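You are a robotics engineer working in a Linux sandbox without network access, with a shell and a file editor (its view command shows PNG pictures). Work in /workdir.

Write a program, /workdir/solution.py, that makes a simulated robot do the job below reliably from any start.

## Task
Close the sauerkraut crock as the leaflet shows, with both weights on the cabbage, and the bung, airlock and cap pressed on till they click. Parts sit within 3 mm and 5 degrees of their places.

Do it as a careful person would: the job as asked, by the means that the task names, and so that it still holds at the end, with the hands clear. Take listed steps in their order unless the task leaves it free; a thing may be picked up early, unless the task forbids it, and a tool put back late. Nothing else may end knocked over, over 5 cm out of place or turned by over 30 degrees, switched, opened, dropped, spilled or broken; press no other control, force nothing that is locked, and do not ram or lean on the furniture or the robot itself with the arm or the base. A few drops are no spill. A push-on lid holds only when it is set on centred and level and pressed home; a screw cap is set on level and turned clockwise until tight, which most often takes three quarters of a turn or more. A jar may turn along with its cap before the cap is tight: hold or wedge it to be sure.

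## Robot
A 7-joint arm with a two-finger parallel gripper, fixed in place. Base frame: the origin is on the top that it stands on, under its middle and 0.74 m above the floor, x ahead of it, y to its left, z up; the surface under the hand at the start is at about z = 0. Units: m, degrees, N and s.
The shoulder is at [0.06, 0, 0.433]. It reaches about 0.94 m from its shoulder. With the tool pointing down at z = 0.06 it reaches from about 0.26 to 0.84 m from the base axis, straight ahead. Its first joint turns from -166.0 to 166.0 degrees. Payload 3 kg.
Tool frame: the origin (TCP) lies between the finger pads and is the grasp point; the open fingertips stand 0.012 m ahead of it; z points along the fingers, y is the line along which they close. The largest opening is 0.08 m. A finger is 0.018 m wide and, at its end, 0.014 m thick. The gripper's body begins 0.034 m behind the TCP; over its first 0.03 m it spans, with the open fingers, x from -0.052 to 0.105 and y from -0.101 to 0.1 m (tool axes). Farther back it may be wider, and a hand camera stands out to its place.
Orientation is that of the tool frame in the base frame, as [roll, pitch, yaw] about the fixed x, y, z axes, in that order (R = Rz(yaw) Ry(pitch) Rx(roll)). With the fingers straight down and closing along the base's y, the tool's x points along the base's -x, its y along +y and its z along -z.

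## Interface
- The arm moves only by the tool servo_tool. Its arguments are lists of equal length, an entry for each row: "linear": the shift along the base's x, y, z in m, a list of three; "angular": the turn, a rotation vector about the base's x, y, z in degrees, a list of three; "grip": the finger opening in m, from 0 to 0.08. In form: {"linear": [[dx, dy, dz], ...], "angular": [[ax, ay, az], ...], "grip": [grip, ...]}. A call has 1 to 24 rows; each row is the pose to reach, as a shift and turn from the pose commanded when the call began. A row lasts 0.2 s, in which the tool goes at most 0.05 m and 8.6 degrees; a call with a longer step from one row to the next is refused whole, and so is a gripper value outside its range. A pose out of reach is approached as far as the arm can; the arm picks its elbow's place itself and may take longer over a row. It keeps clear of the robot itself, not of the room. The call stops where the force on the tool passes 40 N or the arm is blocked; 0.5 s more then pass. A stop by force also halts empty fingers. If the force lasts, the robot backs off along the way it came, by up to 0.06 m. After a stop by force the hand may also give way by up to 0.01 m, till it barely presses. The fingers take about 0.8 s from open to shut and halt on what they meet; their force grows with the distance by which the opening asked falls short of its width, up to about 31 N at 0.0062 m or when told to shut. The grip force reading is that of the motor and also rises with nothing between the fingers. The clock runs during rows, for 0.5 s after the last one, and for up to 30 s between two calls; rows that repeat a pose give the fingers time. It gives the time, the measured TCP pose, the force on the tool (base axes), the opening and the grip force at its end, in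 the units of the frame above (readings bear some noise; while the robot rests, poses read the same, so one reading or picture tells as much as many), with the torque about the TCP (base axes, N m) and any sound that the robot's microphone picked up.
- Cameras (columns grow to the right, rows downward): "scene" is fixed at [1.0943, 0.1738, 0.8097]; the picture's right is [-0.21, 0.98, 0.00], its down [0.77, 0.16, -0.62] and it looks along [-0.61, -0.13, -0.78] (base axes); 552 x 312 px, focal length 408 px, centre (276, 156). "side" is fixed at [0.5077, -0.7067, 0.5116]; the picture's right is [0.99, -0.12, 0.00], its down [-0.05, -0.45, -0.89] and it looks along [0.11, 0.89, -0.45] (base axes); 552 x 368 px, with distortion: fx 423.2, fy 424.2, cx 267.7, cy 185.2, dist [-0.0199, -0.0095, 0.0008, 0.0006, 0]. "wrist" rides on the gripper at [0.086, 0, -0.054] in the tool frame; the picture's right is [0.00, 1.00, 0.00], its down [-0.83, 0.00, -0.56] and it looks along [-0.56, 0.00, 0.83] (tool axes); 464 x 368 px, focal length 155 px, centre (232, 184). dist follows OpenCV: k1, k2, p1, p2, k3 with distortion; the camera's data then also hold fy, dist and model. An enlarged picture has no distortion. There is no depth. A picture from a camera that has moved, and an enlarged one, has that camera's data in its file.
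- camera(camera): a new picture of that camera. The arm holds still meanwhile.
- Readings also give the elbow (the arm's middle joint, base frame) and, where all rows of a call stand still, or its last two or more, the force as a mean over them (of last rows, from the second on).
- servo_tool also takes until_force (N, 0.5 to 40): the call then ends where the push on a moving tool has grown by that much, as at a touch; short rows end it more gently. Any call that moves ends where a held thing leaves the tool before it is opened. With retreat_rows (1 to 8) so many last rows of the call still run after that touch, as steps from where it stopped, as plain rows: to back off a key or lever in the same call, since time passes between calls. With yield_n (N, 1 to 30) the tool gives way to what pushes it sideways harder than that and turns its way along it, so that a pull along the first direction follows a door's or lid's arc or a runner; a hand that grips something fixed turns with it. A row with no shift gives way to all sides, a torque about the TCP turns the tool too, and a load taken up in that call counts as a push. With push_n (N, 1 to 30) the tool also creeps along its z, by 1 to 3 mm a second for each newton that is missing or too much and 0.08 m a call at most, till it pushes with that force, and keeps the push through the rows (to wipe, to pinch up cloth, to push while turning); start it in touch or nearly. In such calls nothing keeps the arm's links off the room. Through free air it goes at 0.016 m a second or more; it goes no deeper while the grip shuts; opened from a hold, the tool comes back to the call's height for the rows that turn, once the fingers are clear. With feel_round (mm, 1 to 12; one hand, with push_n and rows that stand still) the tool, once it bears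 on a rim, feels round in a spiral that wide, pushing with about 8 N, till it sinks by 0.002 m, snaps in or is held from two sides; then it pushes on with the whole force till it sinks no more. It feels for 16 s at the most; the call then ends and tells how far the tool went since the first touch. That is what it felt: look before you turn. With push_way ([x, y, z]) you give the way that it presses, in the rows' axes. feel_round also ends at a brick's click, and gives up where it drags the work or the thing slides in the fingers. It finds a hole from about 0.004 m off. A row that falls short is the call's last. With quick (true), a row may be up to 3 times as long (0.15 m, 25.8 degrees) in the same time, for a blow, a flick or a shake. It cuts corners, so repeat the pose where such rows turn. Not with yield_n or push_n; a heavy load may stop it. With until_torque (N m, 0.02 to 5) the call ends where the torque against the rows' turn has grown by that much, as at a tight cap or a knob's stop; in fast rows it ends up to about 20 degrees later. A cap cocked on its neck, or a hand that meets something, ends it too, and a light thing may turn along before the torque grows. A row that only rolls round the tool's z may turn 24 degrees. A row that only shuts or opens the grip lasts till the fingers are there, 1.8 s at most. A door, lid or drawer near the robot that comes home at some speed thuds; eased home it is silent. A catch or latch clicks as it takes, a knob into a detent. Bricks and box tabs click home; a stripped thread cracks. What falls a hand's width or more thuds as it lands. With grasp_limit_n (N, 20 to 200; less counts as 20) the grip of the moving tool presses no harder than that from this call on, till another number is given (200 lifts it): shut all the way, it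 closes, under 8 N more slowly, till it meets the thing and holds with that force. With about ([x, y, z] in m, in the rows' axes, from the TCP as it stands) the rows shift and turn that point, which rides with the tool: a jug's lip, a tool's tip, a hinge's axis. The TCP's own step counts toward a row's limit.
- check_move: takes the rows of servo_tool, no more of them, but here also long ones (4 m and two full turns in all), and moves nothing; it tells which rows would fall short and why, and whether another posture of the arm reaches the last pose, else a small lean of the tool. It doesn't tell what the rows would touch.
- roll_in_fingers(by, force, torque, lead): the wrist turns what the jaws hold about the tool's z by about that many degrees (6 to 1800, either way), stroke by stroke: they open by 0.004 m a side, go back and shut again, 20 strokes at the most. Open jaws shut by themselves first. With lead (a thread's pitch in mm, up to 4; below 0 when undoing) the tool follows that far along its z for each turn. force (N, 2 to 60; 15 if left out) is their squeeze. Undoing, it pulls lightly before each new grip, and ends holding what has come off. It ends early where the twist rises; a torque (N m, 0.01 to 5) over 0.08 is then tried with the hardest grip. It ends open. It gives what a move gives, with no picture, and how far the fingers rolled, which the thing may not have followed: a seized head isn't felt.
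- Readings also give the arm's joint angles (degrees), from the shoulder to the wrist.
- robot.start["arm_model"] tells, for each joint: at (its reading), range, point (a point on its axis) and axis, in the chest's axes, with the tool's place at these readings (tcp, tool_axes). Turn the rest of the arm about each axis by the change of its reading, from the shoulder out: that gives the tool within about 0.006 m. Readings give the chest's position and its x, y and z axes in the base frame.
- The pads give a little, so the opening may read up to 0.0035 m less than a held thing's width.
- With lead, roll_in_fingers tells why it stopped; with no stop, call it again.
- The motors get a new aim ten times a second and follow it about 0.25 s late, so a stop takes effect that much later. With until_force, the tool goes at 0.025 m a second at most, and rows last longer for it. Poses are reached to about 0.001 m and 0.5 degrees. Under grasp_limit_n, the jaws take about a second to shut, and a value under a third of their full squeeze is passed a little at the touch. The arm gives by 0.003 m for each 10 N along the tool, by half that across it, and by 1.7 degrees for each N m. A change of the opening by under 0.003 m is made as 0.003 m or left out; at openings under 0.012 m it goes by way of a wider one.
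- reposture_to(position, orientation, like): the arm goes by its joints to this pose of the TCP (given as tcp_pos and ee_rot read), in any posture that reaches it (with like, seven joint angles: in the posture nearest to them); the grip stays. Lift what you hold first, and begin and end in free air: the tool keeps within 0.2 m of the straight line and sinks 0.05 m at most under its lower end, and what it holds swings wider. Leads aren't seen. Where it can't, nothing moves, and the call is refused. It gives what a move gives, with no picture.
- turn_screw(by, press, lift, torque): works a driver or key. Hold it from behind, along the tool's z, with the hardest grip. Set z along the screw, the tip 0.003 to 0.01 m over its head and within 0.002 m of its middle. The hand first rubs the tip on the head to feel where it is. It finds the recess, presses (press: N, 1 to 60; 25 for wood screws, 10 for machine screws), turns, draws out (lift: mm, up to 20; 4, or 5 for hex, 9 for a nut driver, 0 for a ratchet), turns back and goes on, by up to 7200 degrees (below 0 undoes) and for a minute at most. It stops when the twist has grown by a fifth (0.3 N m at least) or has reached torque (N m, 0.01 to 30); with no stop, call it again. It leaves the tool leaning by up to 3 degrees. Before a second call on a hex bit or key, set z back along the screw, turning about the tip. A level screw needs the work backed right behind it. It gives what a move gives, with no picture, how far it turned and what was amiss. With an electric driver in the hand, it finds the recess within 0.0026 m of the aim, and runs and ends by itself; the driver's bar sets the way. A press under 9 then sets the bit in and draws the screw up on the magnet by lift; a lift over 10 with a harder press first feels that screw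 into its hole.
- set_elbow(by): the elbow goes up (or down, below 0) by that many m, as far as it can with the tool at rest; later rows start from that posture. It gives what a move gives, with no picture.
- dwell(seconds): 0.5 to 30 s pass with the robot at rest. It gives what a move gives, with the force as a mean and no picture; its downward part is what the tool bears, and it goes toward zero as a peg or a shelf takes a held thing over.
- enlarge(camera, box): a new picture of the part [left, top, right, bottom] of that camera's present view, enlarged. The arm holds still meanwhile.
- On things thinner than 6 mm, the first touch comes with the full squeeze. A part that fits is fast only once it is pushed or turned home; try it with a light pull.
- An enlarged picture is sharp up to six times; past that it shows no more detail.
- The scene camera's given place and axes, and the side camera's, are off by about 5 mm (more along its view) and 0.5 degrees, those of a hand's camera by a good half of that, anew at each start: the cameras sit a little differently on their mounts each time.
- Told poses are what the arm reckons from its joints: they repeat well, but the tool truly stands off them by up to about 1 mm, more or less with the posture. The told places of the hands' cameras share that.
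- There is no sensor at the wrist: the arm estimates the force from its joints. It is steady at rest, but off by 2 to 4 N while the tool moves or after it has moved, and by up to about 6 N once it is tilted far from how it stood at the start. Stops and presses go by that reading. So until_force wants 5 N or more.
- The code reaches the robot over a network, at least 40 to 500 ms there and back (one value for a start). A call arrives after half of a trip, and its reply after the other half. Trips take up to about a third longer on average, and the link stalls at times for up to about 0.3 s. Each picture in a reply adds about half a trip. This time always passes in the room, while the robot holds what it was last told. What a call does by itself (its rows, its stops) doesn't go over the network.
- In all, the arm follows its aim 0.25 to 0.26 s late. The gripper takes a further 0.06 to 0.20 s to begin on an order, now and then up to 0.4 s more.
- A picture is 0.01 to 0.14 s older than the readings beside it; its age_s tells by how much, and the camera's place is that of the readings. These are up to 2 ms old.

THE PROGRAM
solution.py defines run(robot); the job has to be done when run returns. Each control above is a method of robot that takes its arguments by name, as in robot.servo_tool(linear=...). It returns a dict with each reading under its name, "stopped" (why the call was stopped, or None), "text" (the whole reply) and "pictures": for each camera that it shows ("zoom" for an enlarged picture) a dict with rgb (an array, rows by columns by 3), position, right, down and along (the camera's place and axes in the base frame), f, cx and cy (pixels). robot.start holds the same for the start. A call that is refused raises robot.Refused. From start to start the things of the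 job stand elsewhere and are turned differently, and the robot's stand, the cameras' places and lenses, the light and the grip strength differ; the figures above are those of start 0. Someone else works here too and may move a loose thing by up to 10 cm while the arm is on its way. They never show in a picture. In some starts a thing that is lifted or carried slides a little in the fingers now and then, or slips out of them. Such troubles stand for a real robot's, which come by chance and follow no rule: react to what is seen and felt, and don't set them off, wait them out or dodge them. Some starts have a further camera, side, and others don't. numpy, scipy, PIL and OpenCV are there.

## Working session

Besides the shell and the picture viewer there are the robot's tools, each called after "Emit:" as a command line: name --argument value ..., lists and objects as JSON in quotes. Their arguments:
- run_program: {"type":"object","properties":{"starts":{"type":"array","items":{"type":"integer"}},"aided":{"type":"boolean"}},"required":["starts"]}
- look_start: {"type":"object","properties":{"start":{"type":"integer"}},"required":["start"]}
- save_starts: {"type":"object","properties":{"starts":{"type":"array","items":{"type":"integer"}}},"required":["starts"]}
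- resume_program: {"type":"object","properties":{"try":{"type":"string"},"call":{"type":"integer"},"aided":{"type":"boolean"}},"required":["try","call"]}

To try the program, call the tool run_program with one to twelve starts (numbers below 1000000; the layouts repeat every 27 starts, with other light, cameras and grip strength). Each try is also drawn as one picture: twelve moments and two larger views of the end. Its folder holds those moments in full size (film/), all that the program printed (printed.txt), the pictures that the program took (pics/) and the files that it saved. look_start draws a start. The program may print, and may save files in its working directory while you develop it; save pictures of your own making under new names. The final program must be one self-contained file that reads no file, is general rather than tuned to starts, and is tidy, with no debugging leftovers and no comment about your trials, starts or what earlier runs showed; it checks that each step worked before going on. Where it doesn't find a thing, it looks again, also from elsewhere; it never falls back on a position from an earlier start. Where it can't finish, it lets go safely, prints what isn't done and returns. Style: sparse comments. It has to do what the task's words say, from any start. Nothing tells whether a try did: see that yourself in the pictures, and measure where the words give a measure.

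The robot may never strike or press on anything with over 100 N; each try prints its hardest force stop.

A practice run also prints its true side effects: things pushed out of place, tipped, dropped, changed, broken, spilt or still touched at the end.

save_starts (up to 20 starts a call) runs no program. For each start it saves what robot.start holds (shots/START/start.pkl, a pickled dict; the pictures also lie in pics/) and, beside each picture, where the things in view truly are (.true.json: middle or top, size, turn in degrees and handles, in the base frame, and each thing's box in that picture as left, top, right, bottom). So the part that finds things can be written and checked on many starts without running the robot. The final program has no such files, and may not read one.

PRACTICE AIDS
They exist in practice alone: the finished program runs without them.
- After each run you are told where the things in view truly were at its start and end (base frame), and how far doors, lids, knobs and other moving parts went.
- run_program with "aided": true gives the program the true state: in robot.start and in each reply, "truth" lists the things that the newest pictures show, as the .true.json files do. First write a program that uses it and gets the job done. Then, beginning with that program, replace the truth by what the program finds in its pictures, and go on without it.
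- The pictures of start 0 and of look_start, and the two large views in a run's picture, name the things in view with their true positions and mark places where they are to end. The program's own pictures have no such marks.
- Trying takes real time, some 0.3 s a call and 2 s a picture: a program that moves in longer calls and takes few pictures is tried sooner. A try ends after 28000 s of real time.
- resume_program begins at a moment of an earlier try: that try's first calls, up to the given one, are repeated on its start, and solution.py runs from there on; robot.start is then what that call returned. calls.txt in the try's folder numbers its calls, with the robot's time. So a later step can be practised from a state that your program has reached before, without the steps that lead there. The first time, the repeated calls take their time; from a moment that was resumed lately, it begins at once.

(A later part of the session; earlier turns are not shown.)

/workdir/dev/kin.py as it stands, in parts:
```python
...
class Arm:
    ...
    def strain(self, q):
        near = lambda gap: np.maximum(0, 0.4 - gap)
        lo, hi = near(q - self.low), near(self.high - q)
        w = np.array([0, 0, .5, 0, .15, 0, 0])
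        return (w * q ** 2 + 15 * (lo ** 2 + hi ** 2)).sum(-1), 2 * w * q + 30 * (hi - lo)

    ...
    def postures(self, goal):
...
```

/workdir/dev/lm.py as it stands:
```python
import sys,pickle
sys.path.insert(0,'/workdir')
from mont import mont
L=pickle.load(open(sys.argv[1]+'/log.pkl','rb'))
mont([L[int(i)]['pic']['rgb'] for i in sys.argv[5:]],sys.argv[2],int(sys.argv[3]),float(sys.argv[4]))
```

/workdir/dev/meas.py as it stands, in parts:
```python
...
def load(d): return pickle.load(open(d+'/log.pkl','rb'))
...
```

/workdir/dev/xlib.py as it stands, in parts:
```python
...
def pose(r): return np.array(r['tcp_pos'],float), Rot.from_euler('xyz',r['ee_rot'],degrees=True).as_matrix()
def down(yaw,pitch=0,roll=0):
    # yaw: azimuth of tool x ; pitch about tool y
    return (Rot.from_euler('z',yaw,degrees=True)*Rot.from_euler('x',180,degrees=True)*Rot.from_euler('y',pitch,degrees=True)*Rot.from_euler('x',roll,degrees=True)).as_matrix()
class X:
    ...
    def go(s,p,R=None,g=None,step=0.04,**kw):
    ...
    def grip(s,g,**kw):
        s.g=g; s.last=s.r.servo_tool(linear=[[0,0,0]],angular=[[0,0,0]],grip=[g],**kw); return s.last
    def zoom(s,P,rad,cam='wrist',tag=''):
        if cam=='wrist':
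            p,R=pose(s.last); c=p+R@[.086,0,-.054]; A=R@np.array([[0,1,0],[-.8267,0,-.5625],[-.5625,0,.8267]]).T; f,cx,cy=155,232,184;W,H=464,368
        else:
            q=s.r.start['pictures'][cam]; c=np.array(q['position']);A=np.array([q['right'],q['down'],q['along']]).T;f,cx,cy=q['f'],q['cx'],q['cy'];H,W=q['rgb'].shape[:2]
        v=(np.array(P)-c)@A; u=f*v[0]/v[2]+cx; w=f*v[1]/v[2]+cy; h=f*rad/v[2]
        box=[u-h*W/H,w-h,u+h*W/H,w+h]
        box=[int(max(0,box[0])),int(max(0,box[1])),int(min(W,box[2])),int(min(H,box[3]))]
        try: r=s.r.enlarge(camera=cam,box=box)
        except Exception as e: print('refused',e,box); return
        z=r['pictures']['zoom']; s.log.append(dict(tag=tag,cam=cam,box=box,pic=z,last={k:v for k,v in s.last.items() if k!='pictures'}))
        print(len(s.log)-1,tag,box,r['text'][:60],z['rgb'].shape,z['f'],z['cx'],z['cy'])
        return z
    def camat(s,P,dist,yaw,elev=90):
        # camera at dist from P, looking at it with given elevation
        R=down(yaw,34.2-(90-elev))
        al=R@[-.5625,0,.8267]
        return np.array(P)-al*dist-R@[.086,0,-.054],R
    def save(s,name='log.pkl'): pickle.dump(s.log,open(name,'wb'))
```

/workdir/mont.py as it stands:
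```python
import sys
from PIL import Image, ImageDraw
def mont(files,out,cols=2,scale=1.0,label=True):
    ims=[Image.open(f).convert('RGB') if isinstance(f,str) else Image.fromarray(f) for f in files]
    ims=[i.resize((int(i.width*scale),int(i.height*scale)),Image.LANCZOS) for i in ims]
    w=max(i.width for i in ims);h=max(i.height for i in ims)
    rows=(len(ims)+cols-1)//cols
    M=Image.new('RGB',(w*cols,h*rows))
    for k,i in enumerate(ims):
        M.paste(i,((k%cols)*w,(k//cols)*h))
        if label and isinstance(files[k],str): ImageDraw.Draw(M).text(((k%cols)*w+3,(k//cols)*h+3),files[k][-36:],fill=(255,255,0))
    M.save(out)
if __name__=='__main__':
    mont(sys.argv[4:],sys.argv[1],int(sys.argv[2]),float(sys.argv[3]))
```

```bash
cd /workdir; cat >> dev/xlib.py <<'EOF'
    def jump(s,p,R):
        G=np.eye(4);G[:3,:3]=R;G[:3,3]=p
        Q,ok=s.arm.postures(G[None]);Q,ok=Q[0],ok[0]
        if not ok.any(): print('no ik',p); return False
        q0=np.radians(s.last['joint angles'])
        q=Q[np.argmin(np.where(ok,s.arm.strain(Q)[0]+.05*((Q-q0)**2).sum(1),99))]
        t=s.last['t']
        try: s.last=s.r.reposture_to(position=list(map(float,p)),orientation=Rot.from_matrix(R).as_euler('xyz',degrees=True).tolist(),like=np.degrees(q).tolist())
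        except s.r.Refused as e: print('REFUSED',e,np.degrees(q0),np.degrees(q)); return False
        pp,RR=pose(s.last)
        print('jump %.1fs'%(s.last['t']-t),np.round(np.degrees(q)),np.round(s.last['joint angles']),np.round((pp-p)*1000,1),np.round(Rot.from_matrix(RR@R.T).as_rotvec(degrees=True),1),s.last['stopped'])
        return True
    def shot(s,box=None,tag='',cam='wrist'):
        z=s.r.camera(camera=cam)['pictures'][cam] if box is None else s.r.enlarge(camera=cam,box=box)['pictures']['zoom']
        s.log.append(dict(tag=tag,cam=cam,box=box,pic=z,last={k:v for k,v in s.last.items() if k!='pictures'})); return z
EOF
cat dev/kin.py dev/xlib.py > solution.py; cat >> solution.py <<'EOF'
def run(robot):
    x=X(robot); x.arm=Arm(robot.start)
    p=pose(x.last)[0]
    x.go([p[0],p[1],.45])
    az=np.radians(45); P=np.array([.06+.48*np.cos(az),.48*np.sin(az),0])
    x.jump(*x.camat(P,.62,225))
    x.shot(tag='high')
    x.shot([100,180,364,300],tag='fing80')
    T={}
    for t in x.r.dwell(seconds=.5)['truth']+robot.start['truth']: T.setdefault(t['name'],np.array(t['centre']))
    print(T.keys())
    cov=T['wooden crock cover']; lb=T.get('crock lid board',(cov+T['half moon weight'])/2); ab=T.get('airlock board',(T['rubber bung']+T['airlock dust cap']+T['clear airlock'])/3)
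    for nm,P in [('lb',lb),('crock',T['sauerkraut crock']),('ab',ab)]:
        az=np.degrees(np.arctan2(P[1],P[0]-.06)); P=np.array([P[0],P[1],0])
        r=np.hypot(P[0]-.06,P[1]); elev=90 if r<.62 else 90-np.degrees(np.arctan2(r-.62,.45))
        if r<.36: elev=90+np.degrees(np.arctan2(.36-r,.45))
        x.jump(*x.camat(P,.47,az+180,elev))
        x.shot(tag=nm+'full')
        x.zoom(P,.22,tag=nm)
    x.grip(0); x.shot([182,200,282,280],tag='fing0')
    x.grip(.03); x.shot([182,200,282,280],tag='fing30')
    x.grip(.08); x.shot([130,200,230,280],tag='fingL');x.shot([234,200,334,280],tag='fingR')
    x.log.append(dict(tag='truth',truth=x.r.dwell(seconds=.5)['truth']+robot.start['truth']))
    x.save()
EOF
```

```text
(no output)
```

Emit:
run_program --starts '[4,12]' --aided true

```text
start 4: the program ran to its end; ended at 24 s after 22 calls; force stops 0; side effects: none; picture: runs/004_start4/film.png
truly, at the start (base frame, m): sauerkraut crock middle [0.301, 0.401, 0.058], turned -95.0 degrees; half moon weight middle [0.24, 0.646, 0.024], turned 90.0 degrees; half moon weight middle [0.211, 0.547, 0.024], turned 86.0 degrees; wooden crock cover middle [0.388, 0.6, 0.025], turned -90.0 degrees; airlock bell middle [0.308, 0.205, 0.029], turned -46.0 degrees; rubber bung middle [0.26, 0.23, 0.022], turned -90.0 degrees; clear airlock middle [0.406, 0.125, 0.019], turned -33.0 degrees; airlock dust cap middle [0.225, 0.124, 0.011], turned -68.0 degrees; crock lid board middle [0.32, 0.6, 0.004], turned -90.0 degrees; crock leaflet middle [0.608, 0.423, 0.133], turned -85.0 degrees; airlock board middle [0.3, 0.195, 0.014], turned -90.0 degrees
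truly, at the end (base frame, m): sauerkraut crock middle [0.301, 0.401, 0.058], turned -95.0 degrees; half moon weight middle [0.24, 0.646, 0.024], turned 90.0 degrees; half moon weight middle [0.211, 0.547, 0.024], turned 86.0 degrees; wooden crock cover middle [0.388, 0.6, 0.025], turned -90.0 degrees; airlock bell middle [0.308, 0.205, 0.029], turned -46.0 degrees; rubber bung middle [0.26, 0.23, 0.022], turned -90.0 degrees; clear airlock middle [0.406, 0.125, 0.019], turned -33.0 degrees; airlock dust cap middle [0.225, 0.124, 0.011], turned -68.0 degrees; airlock board middle [0.3, 0.195, 0.014], turned -90.0 degrees; crock leaflet middle [0.608, 0.423, 0.133], turned -85.0 degrees
jump 2.4s [ 45.  17.  -0.  79.  -0. 118.  -0.] [ 44.  18.   1.  79.  -0. 118.   0.] [ 0.3 -0.4 -0.2] [-0.1  0.1 -0.1] None
dict_keys(['sauerkraut crock', 'half moon weight', 'wooden crock cover', 'airlock bell', 'rubber bung', 'clear airlock', 'airlock dust cap', 'crock lid board', 'crock leaflet', 'airlock board'])
jump 4.3s [ 66.  53.   1.  42.  -1. 115.   0.] [ 64.  54.   6.  42.  -4. 115.   2.] [ 0.1  0.1 -0. ] [ 0.  -0.2  0. ] None
3 lb [140, 111, 323, 256] 2.54 times; it has an f, cx and cy of its own (368, 464, 3) 393.0 233.3 185.3
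jump 3.3s [ 59.  18.  -0. 101.  -0.  96.  -0.] [ 59.  18.  -0. 101.  -0.  96.  -0.] [0.  0.3 0. ] [ 0.  -0.1  0.3] None
5 crock [140, 111, 323, 256] 2.54 times; it has an f, cx and cy of its own (368, 464, 3) 393.0 233.3 185.3
jump 3.3s [ 39.   3.   0. 123.  -0.  95.  -0.] [ 38.   3.   1. 123.   0.  95.   0.] [-0.1 -0.1 -0.3] [ 0.1  0.1 -0.1] None
7 ab [140, 111, 323, 256] 2.54 times; it has an f, cx and cy of its own (368, 464, 3) 393.0 233.3 185.3

start 12: the program ran to its end; ended at 17 s after 22 calls; force stops 0; side effects: none; picture: runs/004_start12/film.png
truly, at the start (base frame, m): sauerkraut crock middle [0.569, 0.079, 0.058], turned -61.0 degrees; half moon weight middle [0.42, -0.205, 0.022], turned 24.0 degrees; half moon weight middle [0.499, -0.08, 0.024], turned 45.0 degrees; wooden crock cover middle [0.362, -0.008, 0.025], turned 45.0 degrees; airlock bell middle [0.681, 0.214, 0.029], turned -12.0 degrees; rubber bung middle [0.718, 0.154, 0.022], turned -170.0 degrees; clear airlock middle [0.766, 0.423, 0.019], turned 55.0 degrees; airlock dust cap middle [0.793, 0.221, 0.012], turned 86.0 degrees; crock leaflet middle [0.354, 0.306, 0.133], turned 44.0 degrees
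truly, at the end (base frame, m): sauerkraut crock middle [0.569, 0.079, 0.058], turned -61.0 degrees; half moon weight middle [0.42, -0.205, 0.022], turned 24.0 degrees; half moon weight middle [0.499, -0.08, 0.024], turned 45.0 degrees; wooden crock cover middle [0.362, -0.008, 0.025], turned 45.0 degrees; airlock bell middle [0.681, 0.214, 0.029], turned -12.0 degrees; rubber bung middle [0.718, 0.154, 0.022], turned -170.0 degrees; clear airlock middle [0.766, 0.423, 0.019], turned 55.0 degrees; airlock dust cap middle [0.793, 0.221, 0.012], turned 86.0 degrees; airlock board middle [0.7, 0.23, 0.014], turned 48.0 degrees
jump 2.4s [ 45.  17.   0.  79.   0. 118.   0.] [ 46.  17.  -1.  79.   0. 118.  -0.] [ 0.2 -0.3  0.4] [-0.1 -0.1 -0. ] None
dict_keys(['sauerkraut crock', 'half moon weight', 'wooden crock cover', 'airlock bell', 'rubber bung', 'clear airlock', 'airlock dust cap', 'crock leaflet'])
jump 3.8s [-14.   1.  -4. 124.   0.  91.  -0.] [ -7.   0. -11. 124.   0.  90.  -0.] [-0.2 -0.5  0.2] [-0.  -0.3 -0. ] None
3 lb [140, 110, 323, 256] 2.52 times; it has an f, cx and cy of its own (368, 464, 3) 390.6 233.3 186.5
jump 2.0s [  9.  27.   0.  88.   0. 100.   0.] [  7.  27.   2.  88.  -1. 100.   1.] [-0.4  0.5 -0.5] [-0.2  0.1 -0.1] None
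5 crock [140, 111, 323, 256] 2.54 times; it has an f, cx and cy of its own (368, 464, 3) 393.0 233.3 185.3
jump 1.7s [20. 42.  1. 62. -1. 94.  0.] [20. 42.  2. 62. -1. 94.  1.] [-0.1  0.3  0.1] [-0.1  0.   0.1] None
7 ab [140, 111, 323, 256] 2.54 times; it has an f, cx and cy of its own (368, 464, 3) 393.0 233.3 185.3
```

```bash
cd /workdir; cat > /tmp/m.py <<'EOF'
import sys,pickle
sys.path.insert(0,'/workdir')
from mont import mont
ims=[]
for d in ('004_start4','004_start12'):
    L=pickle.load(open(f'runs/{d}/log.pkl','rb')); ims+=[L[i]['pic']['rgb'] for i in (0,3,4,7,1,8,9,10)]
mont(ims,'/tmp/a.png',4,1.0)
EOF
python3 /tmp/m.py
```

```text
(no output)
```

View /tmp/a.png

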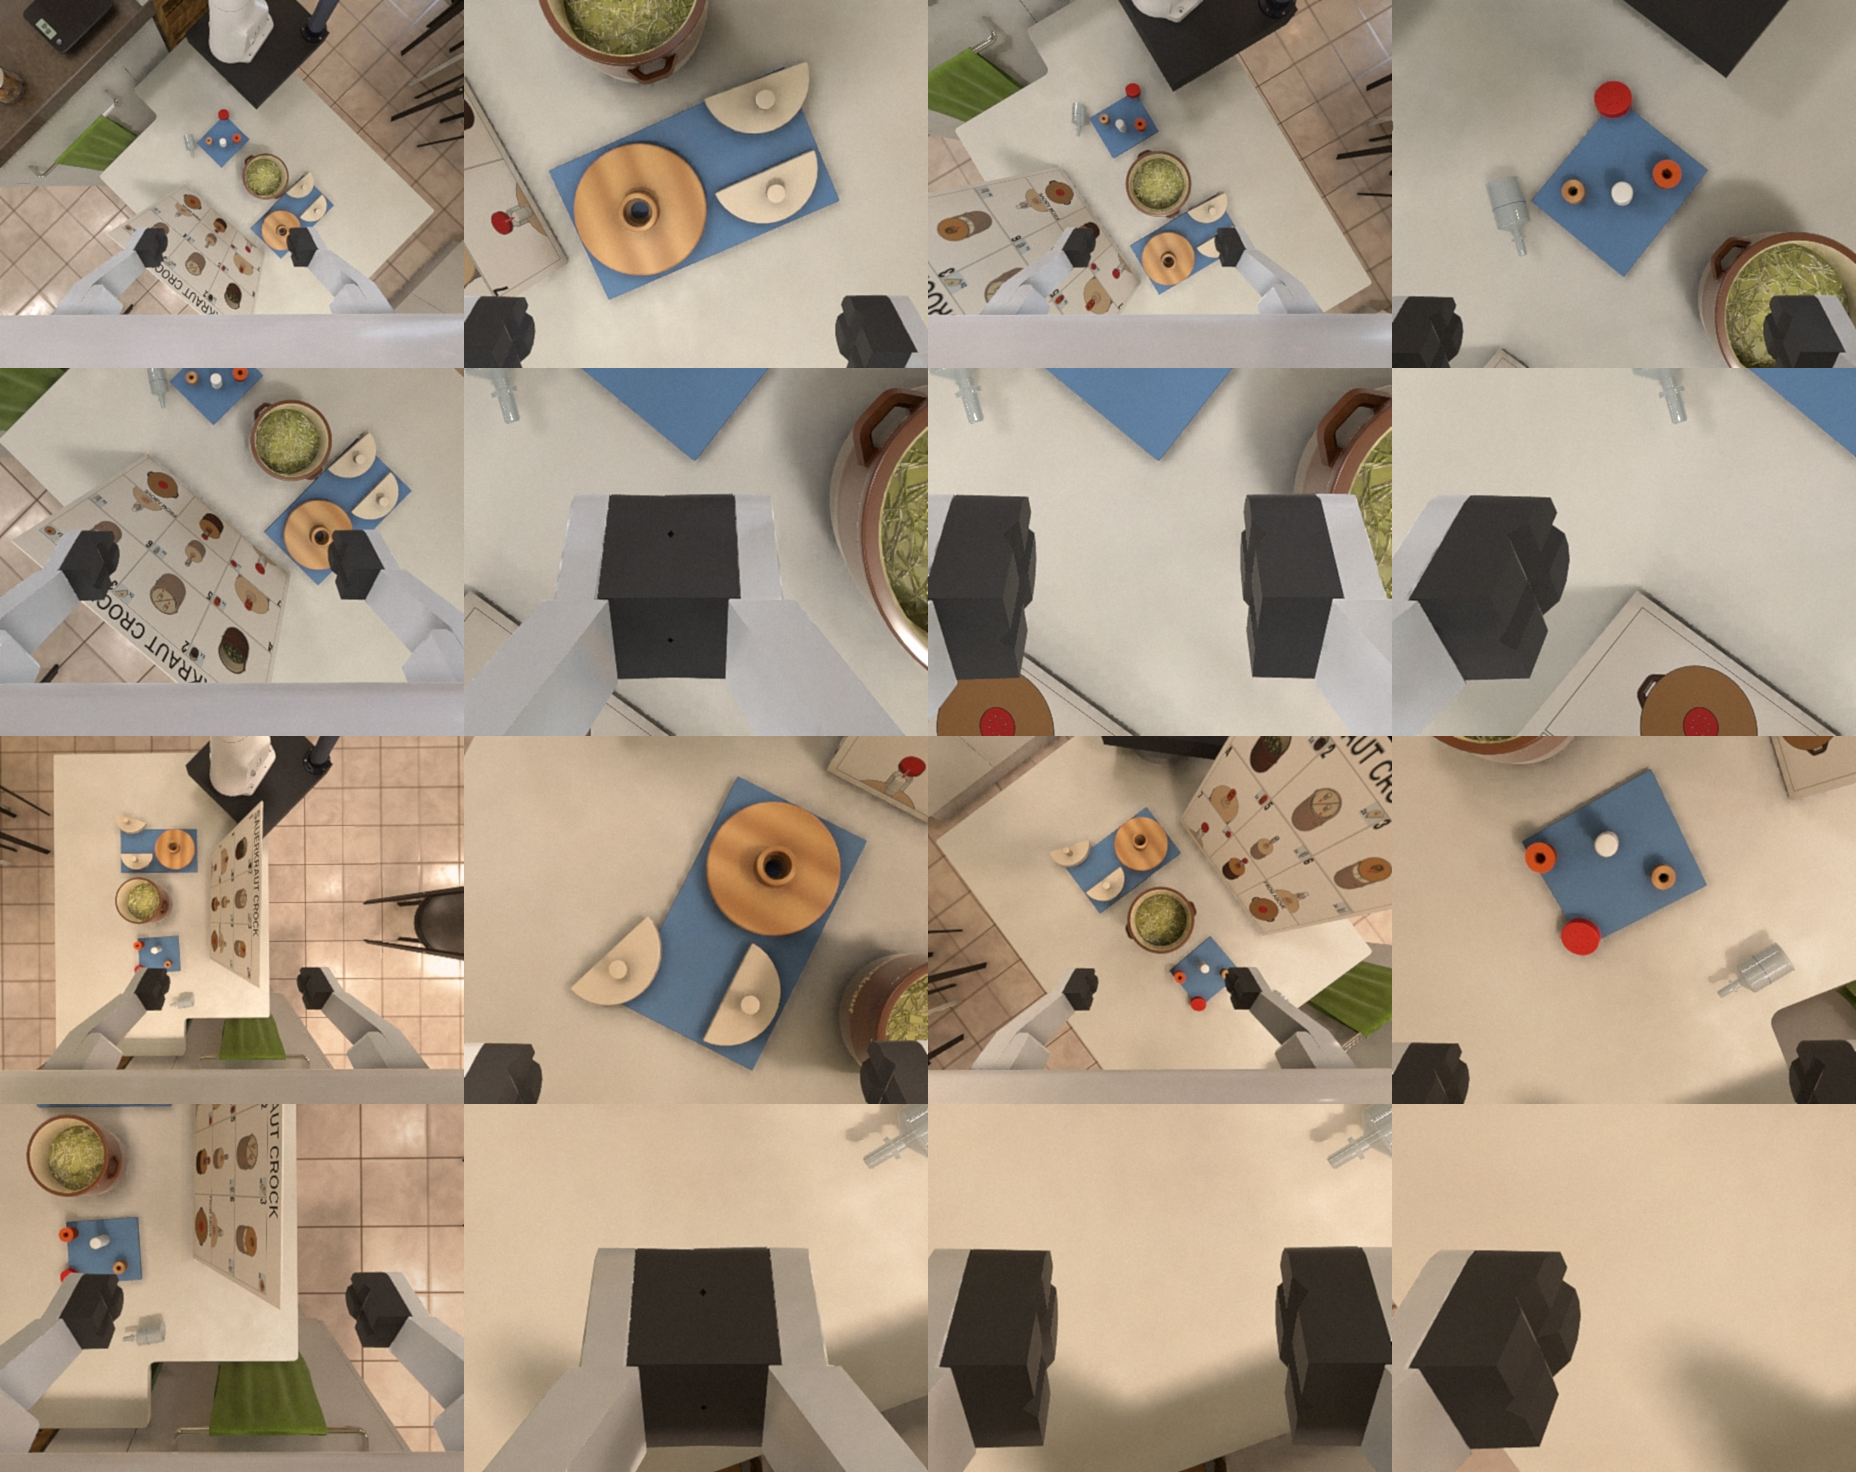

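```bash
cd /workdir; sed -i "s/^        print('jump/        if s.last['stopped']: print('jump/; s/^        print(len(s.log)-1/        0 and print(len(s.log)-1/" dev/xlib.py; sed -i "s/^        print('jump/        if s.last['stopped']: print('jump/; s/^        print(len(s.log)-1/        0 and print(len(s.log)-1/; /print(T.keys())/d" solution.py
```

```text
(no output)
```

Emit:
run_program --starts '[27,1,3,6,7,9,10,11,13,15,17,19]' --aided true

```text
start 27: the program ran to its end; ended at 22 s after 22 calls; force stops 0; side effects: none; picture: runs/005_start27/film.png
truly, at the start (base frame, m): sauerkraut crock middle [0.477, 0.172, 0.058], turned -146.0 degrees; half moon weight middle [0.391, -0.145, 0.024], turned -160.0 degrees; half moon weight middle [0.466, -0.045, 0.024], turned 48.0 degrees; wooden crock cover middle [0.325, 0.02, 0.025], turned 48.0 degrees; airlock bell middle [0.741, 0.173, 0.011], turned 43.0 degrees; rubber bung middle [0.677, 0.221, 0.022], turned 43.0 degrees; clear airlock middle [0.672, 0.274, 0.027], turned -107.0 degrees; airlock dust cap middle [0.738, 0.254, 0.014], turned 43.0 degrees; crock lid board middle [0.375, -0.026, 0.004], turned 48.0 degrees
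truly, at the end (base frame, m): sauerkraut crock middle [0.477, 0.172, 0.058], turned -146.0 degrees; half moon weight middle [0.391, -0.145, 0.024], turned -160.0 degrees; half moon weight middle [0.466, -0.045, 0.024], turned 48.0 degrees; wooden crock cover middle [0.325, 0.02, 0.025], turned 48.0 degrees; airlock bell middle [0.741, 0.173, 0.011], turned 43.0 degrees; rubber bung middle [0.677, 0.221, 0.022], turned 43.0 degrees; clear airlock middle [0.672, 0.274, 0.027], turned -107.0 degrees; airlock dust cap middle [0.738, 0.254, 0.014], turned 43.0 degrees; airlock board middle [0.685, 0.259, 0.014], turned 43.0 degrees

start 1: the program ran to its end; ended at 25 s after 22 calls; force stops 0; side effects: none; picture: runs/005_start1/film.png
truly, at the start (base frame, m): sauerkraut crock middle [0.321, 0.458, 0.058], turned 97.0 degrees; half moon weight middle [0.426, 0.147, 0.021], turned 110.0 degrees; half moon weight middle [0.41, 0.296, 0.024], turned 90.0 degrees; wooden crock cover middle [0.262, 0.25, 0.025], turned 90.0 degrees; airlock bell middle [0.289, 0.621, 0.029], turned 85.0 degrees; rubber bung middle [0.355, 0.614, 0.022], turned 169.0 degrees; clear airlock middle [0.275, 0.688, 0.027], turned 6.0 degrees; airlock dust cap middle [0.43, 0.707, 0.012], turned 66.0 degrees; crock leaflet middle [0.037, 0.464, 0.133], turned 84.0 degrees; airlock board middle [0.348, 0.655, 0.014], turned 89.0 degrees; crock lid board middle [0.33, 0.25, 0.004], turned 90.0 degrees
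truly, at the end (base frame, m): sauerkraut crock middle [0.321, 0.458, 0.058], turned 97.0 degrees; half moon weight middle [0.426, 0.147, 0.021], turned 110.0 degrees; half moon weight middle [0.41, 0.296, 0.024], turned 90.0 degrees; wooden crock cover middle [0.262, 0.25, 0.025], turned 90.0 degrees; airlock bell middle [0.289, 0.621, 0.029], turned 85.0 degrees; rubber bung middle [0.355, 0.614, 0.022], turned 169.0 degrees; clear airlock middle [0.275, 0.688, 0.027], turned 6.0 degrees; airlock dust cap middle [0.43, 0.707, 0.012], turned 66.0 degrees; airlock board middle [0.348, 0.655, 0.014], turned 89.0 degrees; crock leaflet middle [0.037, 0.464, 0.133], turned 84.0 degrees

start 3: the program ran to its end; ended at 25 s after 21 calls; force stops 0; side effects: none; picture: runs/005_start3/film.png
truly, at the start (base frame, m): sauerkraut crock middle [0.485, 0.073, 0.058], turned -34.0 degrees; half moon weight middle [0.363, -0.146, 0.024], turned -135.0 degrees; half moon weight middle [0.429, -0.08, 0.024], turned 45.0 degrees; wooden crock cover middle [0.291, -0.008, 0.025], turned 45.0 degrees; airlock bell middle [0.543, 0.277, 0.011], turned 35.0 degrees; rubber bung middle [0.643, 0.163, 0.022], turned 45.0 degrees; clear airlock middle [0.536, 0.149, 0.019], turned -129.0 degrees; airlock dust cap middle [0.679, 0.233, 0.014], turned 172.0 degrees; crock lid board middle [0.339, -0.057, 0.004], turned 45.0 degrees; crock leaflet middle [0.286, 0.289, 0.133], turned 49.0 degrees; airlock board middle [0.64, 0.216, 0.014], turned 45.0 degrees
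truly, at the end (base frame, m): sauerkraut crock middle [0.485, 0.073, 0.058], turned -34.0 degrees; half moon weight middle [0.363, -0.146, 0.024], turned -135.0 degrees; half moon weight middle [0.429, -0.08, 0.024], turned 45.0 degrees; wooden crock cover middle [0.291, -0.008, 0.025], turned 45.0 degrees; airlock bell middle [0.543, 0.277, 0.011], turned 35.0 degrees; rubber bung middle [0.643, 0.163, 0.022], turned 45.0 degrees; clear airlock middle [0.536, 0.149, 0.019], turned -129.0 degrees; airlock dust cap middle [0.679, 0.233, 0.014], turned 172.0 degrees; airlock board middle [0.64, 0.216, 0.014], turned 45.0 degrees; crock leaflet middle [0.286, 0.289, 0.133], turned 49.0 degrees; crock lid board middle [0.339, -0.057, 0.004], turned 45.0 degrees
no ik [0.67796656 0.23013927 0.3769606 ]

start 6: the program ran to its end; ended at 18 s after 22 calls; force stops 0; side effects: none; picture: runs/005_start6/film.png
truly, at the start (base frame, m): sauerkraut crock middle [0.395, 0.38, 0.058], turned 12.0 degrees; half moon weight middle [0.241, 0.638, 0.024], turned 86.0 degrees; half moon weight middle [0.235, 0.546, 0.024], turned -94.0 degrees; wooden crock cover middle [0.386, 0.582, 0.025], turned -94.0 degrees; airlock bell middle [0.314, 0.211, 0.029], turned 57.0 degrees; rubber bung middle [0.26, 0.23, 0.022], turned -90.0 degrees; clear airlock middle [0.414, 0.214, 0.019], turned 1.0 degrees; airlock dust cap middle [0.265, 0.138, 0.014], turned -42.0 degrees; airlock board middle [0.3, 0.195, 0.014], turned -90.0 degrees; crock leaflet middle [0.615, 0.455, 0.133], turned -89.0 degrees
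truly, at the end (base frame, m): sauerkraut crock middle [0.395, 0.38, 0.058], turned 12.0 degrees; half moon weight middle [0.241, 0.638, 0.024], turned 86.0 degrees; half moon weight middle [0.235, 0.546, 0.024], turned -94.0 degrees; wooden crock cover middle [0.386, 0.582, 0.025], turned -94.0 degrees; airlock bell middle [0.314, 0.211, 0.029], turned 57.0 degrees; rubber bung middle [0.26, 0.23, 0.022], turned -90.0 degrees; clear airlock middle [0.414, 0.214, 0.019], turned 1.0 degrees; airlock dust cap middle [0.265, 0.138, 0.014], turned -42.0 degrees; airlock board middle [0.3, 0.195, 0.014], turned -90.0 degrees; crock leaflet middle [0.615, 0.455, 0.133], turned -89.0 degrees

start 7: the program ran to its end; ended at 19 s after 22 calls; force stops 0; side effects: none; picture: runs/005_start7/film.png
truly, at the start (base frame, m): sauerkraut crock middle [0.239, 0.455, 0.058], turned 91.0 degrees; half moon weight middle [0.424, 0.182, 0.024], turned -56.0 degrees; half moon weight middle [0.36, 0.296, 0.024], turned 90.0 degrees; wooden crock cover middle [0.212, 0.25, 0.025], turned 90.0 degrees; airlock bell middle [0.325, 0.552, 0.011], turned -2.0 degrees; rubber bung middle [0.292, 0.696, 0.022], turned -153.0 degrees; clear airlock middle [0.143, 0.691, 0.019], turned -3.0 degrees; airlock dust cap middle [0.216, 0.593, 0.011], turned 66.0 degrees; crock lid board middle [0.28, 0.25, 0.004], turned 90.0 degrees; airlock board middle [0.3, 0.655, 0.014], turned 90.0 degrees; crock leaflet middle [0.014, 0.545, 0.133], turned 91.0 degrees
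truly, at the end (base frame, m): sauerkraut crock middle [0.239, 0.455, 0.058], turned 91.0 degrees; half moon weight middle [0.424, 0.182, 0.024], turned -56.0 degrees; half moon weight middle [0.36, 0.296, 0.024], turned 90.0 degrees; wooden crock cover middle [0.212, 0.25, 0.025], turned 90.0 degrees; airlock bell middle [0.325, 0.552, 0.011], turned -2.0 degrees; rubber bung middle [0.292, 0.696, 0.022], turned -153.0 degrees; clear airlock middle [0.143, 0.691, 0.019], turned -3.0 degrees; airlock dust cap middle [0.216, 0.593, 0.011], turned 66.0 degrees; airlock board middle [0.3, 0.655, 0.014], turned 90.0 degrees; crock leaflet middle [0.014, 0.545, 0.133], turned 91.0 degrees

start 9: the program ran to its end; ended at 18 s after 22 calls; force stops 0; side effects: none; picture: runs/005_start9/film.png
truly, at the start (base frame, m): sauerkraut crock middle [0.377, 0.4, 0.058], turned -18.0 degrees; half moon weight middle [0.188, 0.675, 0.024], turned 76.0 degrees; half moon weight middle [0.24, 0.554, 0.024], turned -90.0 degrees; wooden crock cover middle [0.388, 0.6, 0.025], turned -90.0 degrees; airlock bell middle [0.347, 0.294, 0.011], turned -2.0 degrees; rubber bung middle [0.235, 0.262, 0.022], turned -19.0 degrees; clear airlock middle [0.434, 0.178, 0.019], turned -3.0 degrees; airlock dust cap middle [0.267, 0.128, 0.014], turned -41.0 degrees; airlock board middle [0.3, 0.192, 0.014], turned -91.0 degrees
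truly, at the end (base frame, m): sauerkraut crock middle [0.377, 0.4, 0.058], turned -18.0 degrees; half moon weight middle [0.188, 0.675, 0.024], turned 76.0 degrees; half moon weight middle [0.24, 0.554, 0.024], turned -90.0 degrees; wooden crock cover middle [0.388, 0.6, 0.025], turned -90.0 degrees; airlock bell middle [0.347, 0.294, 0.011], turned -2.0 degrees; rubber bung middle [0.235, 0.262, 0.022], turned -19.0 degrees; clear airlock middle [0.434, 0.178, 0.019], turned -3.0 degrees; airlock dust cap middle [0.267, 0.128, 0.014], turned -41.0 degrees; airlock board middle [0.3, 0.192, 0.014], turned -91.0 degrees; crock leaflet middle [0.613, 0.435, 0.133], turned -93.0 degrees

start 10: the program ran to its end; ended at 23 s after 22 calls; force stops 0; side effects: none; picture: runs/005_start10/film.png
truly, at the start (base frame, m): sauerkraut crock middle [0.35, 0.461, 0.058], turned 87.0 degrees; half moon weight middle [0.448, 0.142, 0.021], turned -143.0 degrees; half moon weight middle [0.41, 0.296, 0.024], turned 90.0 degrees; wooden crock cover middle [0.262, 0.25, 0.025], turned 90.0 degrees; airlock bell middle [0.336, 0.597, 0.029], turned -41.0 degrees; rubber bung middle [0.328, 0.654, 0.022], turned -62.0 degrees; clear airlock middle [0.307, 0.803, 0.019], turned -105.0 degrees; airlock dust cap middle [0.391, 0.723, 0.014], turned 163.0 degrees; crock leaflet middle [0.042, 0.505, 0.133], turned 90.0 degrees; crock lid board middle [0.33, 0.25, 0.004], turned 90.0 degrees
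truly, at the end (base frame, m): sauerkraut crock middle [0.35, 0.461, 0.058], turned 87.0 degrees; half moon weight middle [0.448, 0.142, 0.021], turned -143.0 degrees; half moon weight middle [0.41, 0.296, 0.024], turned 90.0 degrees; wooden crock cover middle [0.262, 0.25, 0.025], turned 90.0 degrees; airlock bell middle [0.336, 0.597, 0.029], turned -41.0 degrees; rubber bung middle [0.328, 0.654, 0.022], turned -62.0 degrees; clear airlock middle [0.307, 0.803, 0.019], turned -105.0 degrees; airlock dust cap middle [0.391, 0.723, 0.014], turned 163.0 degrees; airlock board middle [0.35, 0.655, 0.014], turned 90.0 degrees; crock leaflet middle [0.042, 0.505, 0.133], turned 90.0 degrees

start 11: the program ran to its end; ended at 22 s after 22 calls; force stops 0; side effects: none; picture: runs/005_start11/film.png
truly, at the start (base frame, m): sauerkraut crock middle [0.344, 0.453, 0.058], turned 95.0 degrees; half moon weight middle [0.465, 0.135, 0.021], turned 174.0 degrees; half moon weight middle [0.41, 0.296, 0.024], turned 90.0 degrees; wooden crock cover middle [0.262, 0.25, 0.025], turned 90.0 degrees; airlock bell middle [0.452, 0.693, 0.011], turned 94.0 degrees; rubber bung middle [0.459, 0.611, 0.014], turned 99.0 degrees; clear airlock middle [0.279, 0.707, 0.026], turned -27.0 degrees; airlock dust cap middle [0.364, 0.616, 0.014], turned -27.0 degrees; crock lid board middle [0.33, 0.25, 0.004], turned 90.0 degrees
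truly, at the end (base frame, m): sauerkraut crock middle [0.344, 0.453, 0.058], turned 95.0 degrees; half moon weight middle [0.465, 0.135, 0.021], turned 174.0 degrees; half moon weight middle [0.41, 0.296, 0.024], turned 90.0 degrees; wooden crock cover middle [0.262, 0.25, 0.025], turned 90.0 degrees; airlock bell middle [0.452, 0.693, 0.011], turned 94.0 degrees; rubber bung middle [0.459, 0.611, 0.014], turned 99.0 degrees; clear airlock middle [0.279, 0.707, 0.026], turned -27.0 degrees; airlock dust cap middle [0.364, 0.616, 0.014], turned -27.0 degrees; airlock board middle [0.35, 0.655, 0.014], turned 90.0 degrees; crock leaflet middle [0.041, 0.505, 0.133], turned 84.0 degrees

start 13: the program ran to its end; ended at 18 s after 22 calls; force stops 0; side effects: none; picture: runs/005_start13/film.png
truly, at the start (base frame, m): sauerkraut crock middle [0.254, 0.453, 0.058], turned 175.0 degrees; half moon weight middle [0.416, 0.171, 0.024], turned 12.0 degrees; half moon weight middle [0.409, 0.3, 0.024], turned 93.0 degrees; wooden crock cover middle [0.263, 0.247, 0.025], turned 93.0 degrees; airlock bell middle [0.345, 0.752, 0.011], turned 170.0 degrees; rubber bung middle [0.325, 0.616, 0.022], turned -1.0 degrees; clear airlock middle [0.27, 0.666, 0.027], turned 61.0 degrees; airlock dust cap middle [0.416, 0.697, 0.014], turned 22.0 degrees; crock lid board middle [0.331, 0.25, 0.004], turned 93.0 degrees
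truly, at the end (base frame, m): sauerkraut crock middle [0.254, 0.453, 0.058], turned 175.0 degrees; half moon weight middle [0.416, 0.171, 0.024], turned 12.0 degrees; half moon weight middle [0.409, 0.3, 0.024], turned 93.0 degrees; wooden crock cover middle [0.263, 0.247, 0.025], turned 93.0 degrees; airlock bell middle [0.345, 0.752, 0.011], turned 170.0 degrees; rubber bung middle [0.325, 0.616, 0.022], turned -1.0 degrees; clear airlock middle [0.27, 0.666, 0.027], turned 61.0 degrees; airlock dust cap middle [0.416, 0.697, 0.014], turned 22.0 degrees; airlock board middle [0.337, 0.65, 0.014], turned 88.0 degrees; crock leaflet middle [0.04, 0.46, 0.133], turned 90.0 degrees

start 15: the program ran to its end; ended at 21 s after 22 calls; force stops 0; side effects: none; picture: runs/005_start15/film.png
truly, at the start (base frame, m): sauerkraut crock middle [0.298, 0.457, 0.058], turned 91.0 degrees; half moon weight middle [0.415, 0.192, 0.024], turned -76.0 degrees; half moon weight middle [0.36, 0.296, 0.024], turned 90.0 degrees; wooden crock cover middle [0.212, 0.25, 0.025], turned 90.0 degrees; airlock bell middle [0.301, 0.56, 0.011], turned -4.0 degrees; rubber bung middle [0.399, 0.59, 0.015], turned -122.0 degrees; clear airlock middle [0.295, 0.674, 0.027], turned -27.0 degrees; airlock dust cap middle [0.357, 0.688, 0.014], turned -25.0 degrees; crock lid board middle [0.28, 0.25, 0.004], turned 90.0 degrees
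truly, at the end (base frame, m): sauerkraut crock middle [0.298, 0.457, 0.058], turned 91.0 degrees; half moon weight middle [0.415, 0.192, 0.024], turned -76.0 degrees; half moon weight middle [0.36, 0.296, 0.024], turned 90.0 degrees; wooden crock cover middle [0.212, 0.25, 0.025], turned 90.0 degrees; airlock bell middle [0.301, 0.56, 0.011], turned -4.0 degrees; rubber bung middle [0.399, 0.59, 0.015], turned -122.0 degrees; clear airlock middle [0.295, 0.674, 0.027], turned -27.0 degrees; airlock dust cap middle [0.357, 0.688, 0.014], turned -25.0 degrees; airlock board middle [0.293, 0.651, 0.014], turned 92.0 degrees

start 17: the program ran to its end; ended at 17 s after 22 calls; force stops 0; side effects: none; picture: runs/005_start17/film.png
truly, at the start (base frame, m): sauerkraut crock middle [0.454, 0.197, 0.058], turned 37.0 degrees; half moon weight middle [0.377, -0.138, 0.024], turned 156.0 degrees; half moon weight middle [0.429, -0.01, 0.024], turned 45.0 degrees; wooden crock cover middle [0.291, 0.062, 0.025], turned 45.0 degrees; airlock bell middle [0.587, 0.29, 0.029], turned 45.0 degrees; rubber bung middle [0.55, 0.348, 0.014], turned 47.0 degrees; clear airlock middle [0.661, 0.362, 0.027], turned 180.0 degrees; airlock dust cap middle [0.711, 0.25, 0.014], turned -111.0 degrees; airlock board middle [0.64, 0.286, 0.014], turned 45.0 degrees; crock leaflet middle [0.328, 0.412, 0.133], turned 45.0 degrees; crock lid board middle [0.339, 0.014, 0.004], turned 45.0 degrees
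truly, at the end (base frame, m): sauerkraut crock middle [0.454, 0.197, 0.058], turned 37.0 degrees; half moon weight middle [0.377, -0.138, 0.024], turned 156.0 degrees; half moon weight middle [0.429, -0.01, 0.024], turned 45.0 degrees; wooden crock cover middle [0.291, 0.062, 0.025], turned 45.0 degrees; airlock bell middle [0.587, 0.29, 0.029], turned 45.0 degrees; rubber bung middle [0.55, 0.348, 0.014], turned 47.0 degrees; clear airlock middle [0.661, 0.362, 0.027], turned 180.0 degrees; airlock dust cap middle [0.711, 0.25, 0.014], turned -111.0 degrees; airlock board middle [0.64, 0.286, 0.014], turned 45.0 degrees

start 19: the program ran to its end; ended at 17 s after 22 calls; force stops 0; side effects: none; picture: runs/005_start19/film.png
truly, at the start (base frame, m): sauerkraut crock middle [0.314, 0.424, 0.058], turned 0.0 degrees; half moon weight middle [0.41, 0.204, 0.024], turned -90.0 degrees; half moon weight middle [0.41, 0.296, 0.024], turned 90.0 degrees; wooden crock cover middle [0.262, 0.25, 0.025], turned 90.0 degrees; airlock bell middle [0.287, 0.631, 0.029], turned -85.0 degrees; rubber bung middle [0.351, 0.588, 0.022], turned 159.0 degrees; clear airlock middle [0.471, 0.616, 0.019], turned -5.0 degrees; airlock dust cap middle [0.403, 0.734, 0.011], turned 111.0 degrees; crock lid board middle [0.33, 0.25, 0.004], turned 90.0 degrees; crock leaflet middle [0.054, 0.489, 0.133], turned 87.0 degrees; airlock board middle [0.35, 0.655, 0.014], turned 90.0 degrees
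truly, at the end (base frame, m): sauerkraut crock middle [0.314, 0.424, 0.058], turned 0.0 degrees; half moon weight middle [0.41, 0.204, 0.024], turned -90.0 degrees; half moon weight middle [0.41, 0.296, 0.024], turned 90.0 degrees; wooden crock cover middle [0.262, 0.25, 0.025], turned 90.0 degrees; airlock bell middle [0.287, 0.631, 0.029], turned -85.0 degrees; rubber bung middle [0.351, 0.588, 0.022], turned 159.0 degrees; clear airlock middle [0.471, 0.616, 0.019], turned -5.0 degrees; airlock dust cap middle [0.403, 0.734, 0.011], turned 111.0 degrees; airlock board middle [0.35, 0.655, 0.014], turned 90.0 degrees; crock leaflet middle [0.054, 0.489, 0.133], turned 87.0 degrees
```

```bash
cd /workdir; cat dev/kin.py dev/xlib.py > solution.py; cat >> solution.py <<'EOF'
def run(robot):
    x=X(robot); x.arm=Arm(robot.start)
    def truth(name):
        robot.camera(camera='scene'); r=robot.camera(camera='wrist'); T=r['truth']+robot.camera(camera='scene')['truth']
        o=[]
        for t in T:
            if name in t['name'] and 'board' not in t['name'] and t['centre'] not in [a['centre'] for a in o]: o.append(t)
        return o
    def say(tag):
        r=x.last; print(tag,r['tcp_pos'],r['ft_force'],r['gripper_width'],r['finger_force'],r['stopped'],[ (k,v) for k,v in r.items() if 'sound' in k or 'hear' in k])
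    def here(): return pose(x.last)[0]
    def up(z=.3): p=here(); x.go([p[0],p[1],z])
    def pick(P,R,w):
        P=np.array(P); x.grip(w); x.jump(np.array([P[0],P[1],.3]),R); x.go(P-.06*R[:,2],R); x.go(P-.03*R[:,2],R); x.zoom(P,.06,tag='pre'); x.go(P,R,step=.01); x.go(P,R); x.grip(0); say('gripped'); x.zoom(P,.07,tag='held0'); up(); x.zoom(here(),.07,tag='held'); x.zoom(here(),.08,'side','held'); say('lifted')
    def put(P,R,f=8):
        P=np.array(P); x.jump(np.array([P[0],P[1],.33]),R); x.go(P+[0,0,.04],R); x.go(P+[0,0,.04],R); x.zoom(P+[0,0,.02],.08,tag='hover'); x.zoom(P+[0,0,.02],.06,'side','hover'); x.go(P-[0,0,.02],R,step=.005,until_force=f); say('put')
    def leave(w):
        x.grip(w); p,R=pose(x.last); x.go(p-.05*R[:,2]); up(.33)
    up(.4)
    C=truth('crock')[0]; c=np.array(C['centre'])*[1,1,0]
    for k,W in enumerate(truth('weight')):
        a=np.radians(W['yaw']); P=np.array(W['centre'])-.004*np.array([np.cos(a),np.sin(a),0]); P[2]=.034
        yaw=-94; pick(P,down(yaw),.04)
        b=C['yaw']+180*k; dy=(b-W['yaw'])
        put(c+[.028*np.cos(np.radians(b)),.028*np.sin(np.radians(b)),.09],down(yaw+dy)); leave(.035); print(truth('weight'))
    x.jump(*x.camat(c+[0,0,.08],.28,230)); x.zoom(c+[0,0,.1],.1,tag='weights in')
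    W=truth('cover')[0]; P=np.array(W['centre']); P[2]=.039
    pick(P,down(230),.07); x.jump(np.array([.3,.4,.3]),down(230,-40)); x.zoom(here(),.09,'side','under');x.zoom(here(),.09,'scene','under')
    put(c+[0,0,.14],down(230)); leave(.07); print(truth('cover'))
    W=truth('bung')[0]; P=np.array(W['centre']); P[2]=.038
    pick(P,down(230),.05); put(c+[0,0,.15],down(230),6); print(truth('bung')); x.go(here()-[0,0,.02],step=.003,until_force=28); print(x.last['text']); leave(.05); print(truth('bung'))
    x.jump(*x.camat(c+[0,0,.14],.18,230,50)); x.zoom(c+[0,0,.14],.04,tag='bung in'); x.zoom(c+[0,0,.14],.05,'side','bung in')
    W=truth('clear')[0]; print(W); d=np.array([np.cos(np.radians(-89)),np.sin(np.radians(-89)),0])
    P=np.array(W['centre'])+.025*d; P[2]=.02
    pick(P,down(-89,20),.06)
    put(c+[0,0,.205],down(190,-70),6); print(truth('clear')); x.go(here()-[0,0,.02],step=.003,until_force=28); print(x.last['text']); leave(.06); print(truth('clear'))
    x.jump(*x.camat(c+[0,0,.2],.16,230,60)); x.zoom(c+[0,0,.2],.05,tag='lock in'); x.zoom(c+[0,0,.19],.06,'side','lock in')
    x.jump(*x.camat(c+[0,0,.2],.16,230,90)); x.zoom(c+[0,0,.2],.04,tag='lock in')
    W=truth('bell')[0]; P=np.array(W['centre']); P[2]=.051
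    pick(P,down(230),.04); put(c+[0,0,.25],down(230),6); leave(.04); print(truth('bell'))
    x.jump(*x.camat(c+[0,0,.2],.16,230,60)); x.zoom(c+[0,0,.2],.05,tag='bell in'); x.zoom(c+[0,0,.19],.06,'side','bell in')
    W=truth('dust')[0]; P=np.array(W['centre']); P[2]=.022
    pick(P,down(200),.065); x.jump(np.array([.3,.4,.35]),down(230,-70)); x.zoom(here(),.04,'side','under');x.zoom(here(),.04,'scene','under')
    put(c+[0,0,.235],down(230),6); print(truth('dust')); x.go(here()-[0,0,.02],step=.003,until_force=28); print(x.last['text']); leave(.065); print(truth('dust'))
    x.zoom(c+[0,0,.19],.06,'side','cap in')
    x.save()
EOF
python3 - <<'EOF'
import pickle,numpy as np
st=pickle.load(open('/workdir/shots/6/start.pkl','rb'));print(st['pictures']['side']['position'])
EOF
python3 dev/lm.py runs/005_start6 /tmp/a.png 2 1 6 7
```

```text
[-0.4052  1.3416  0.3734]
```

View /tmp/a.png

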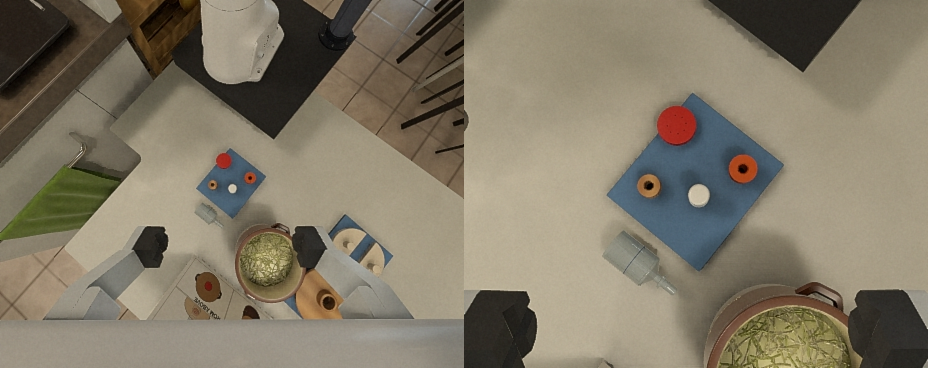

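```bash
cd /workdir; sed -i 's/pick(P,down(-89,20),.06)/pick(P,down(-89,-20),.052)/; s/down(190,-70)/down(-20,70)/; s/down(230,-40)/down(127,75)/; s/down(230,-70)/down(127,80)/' solution.py
```

```text
(no output)
```

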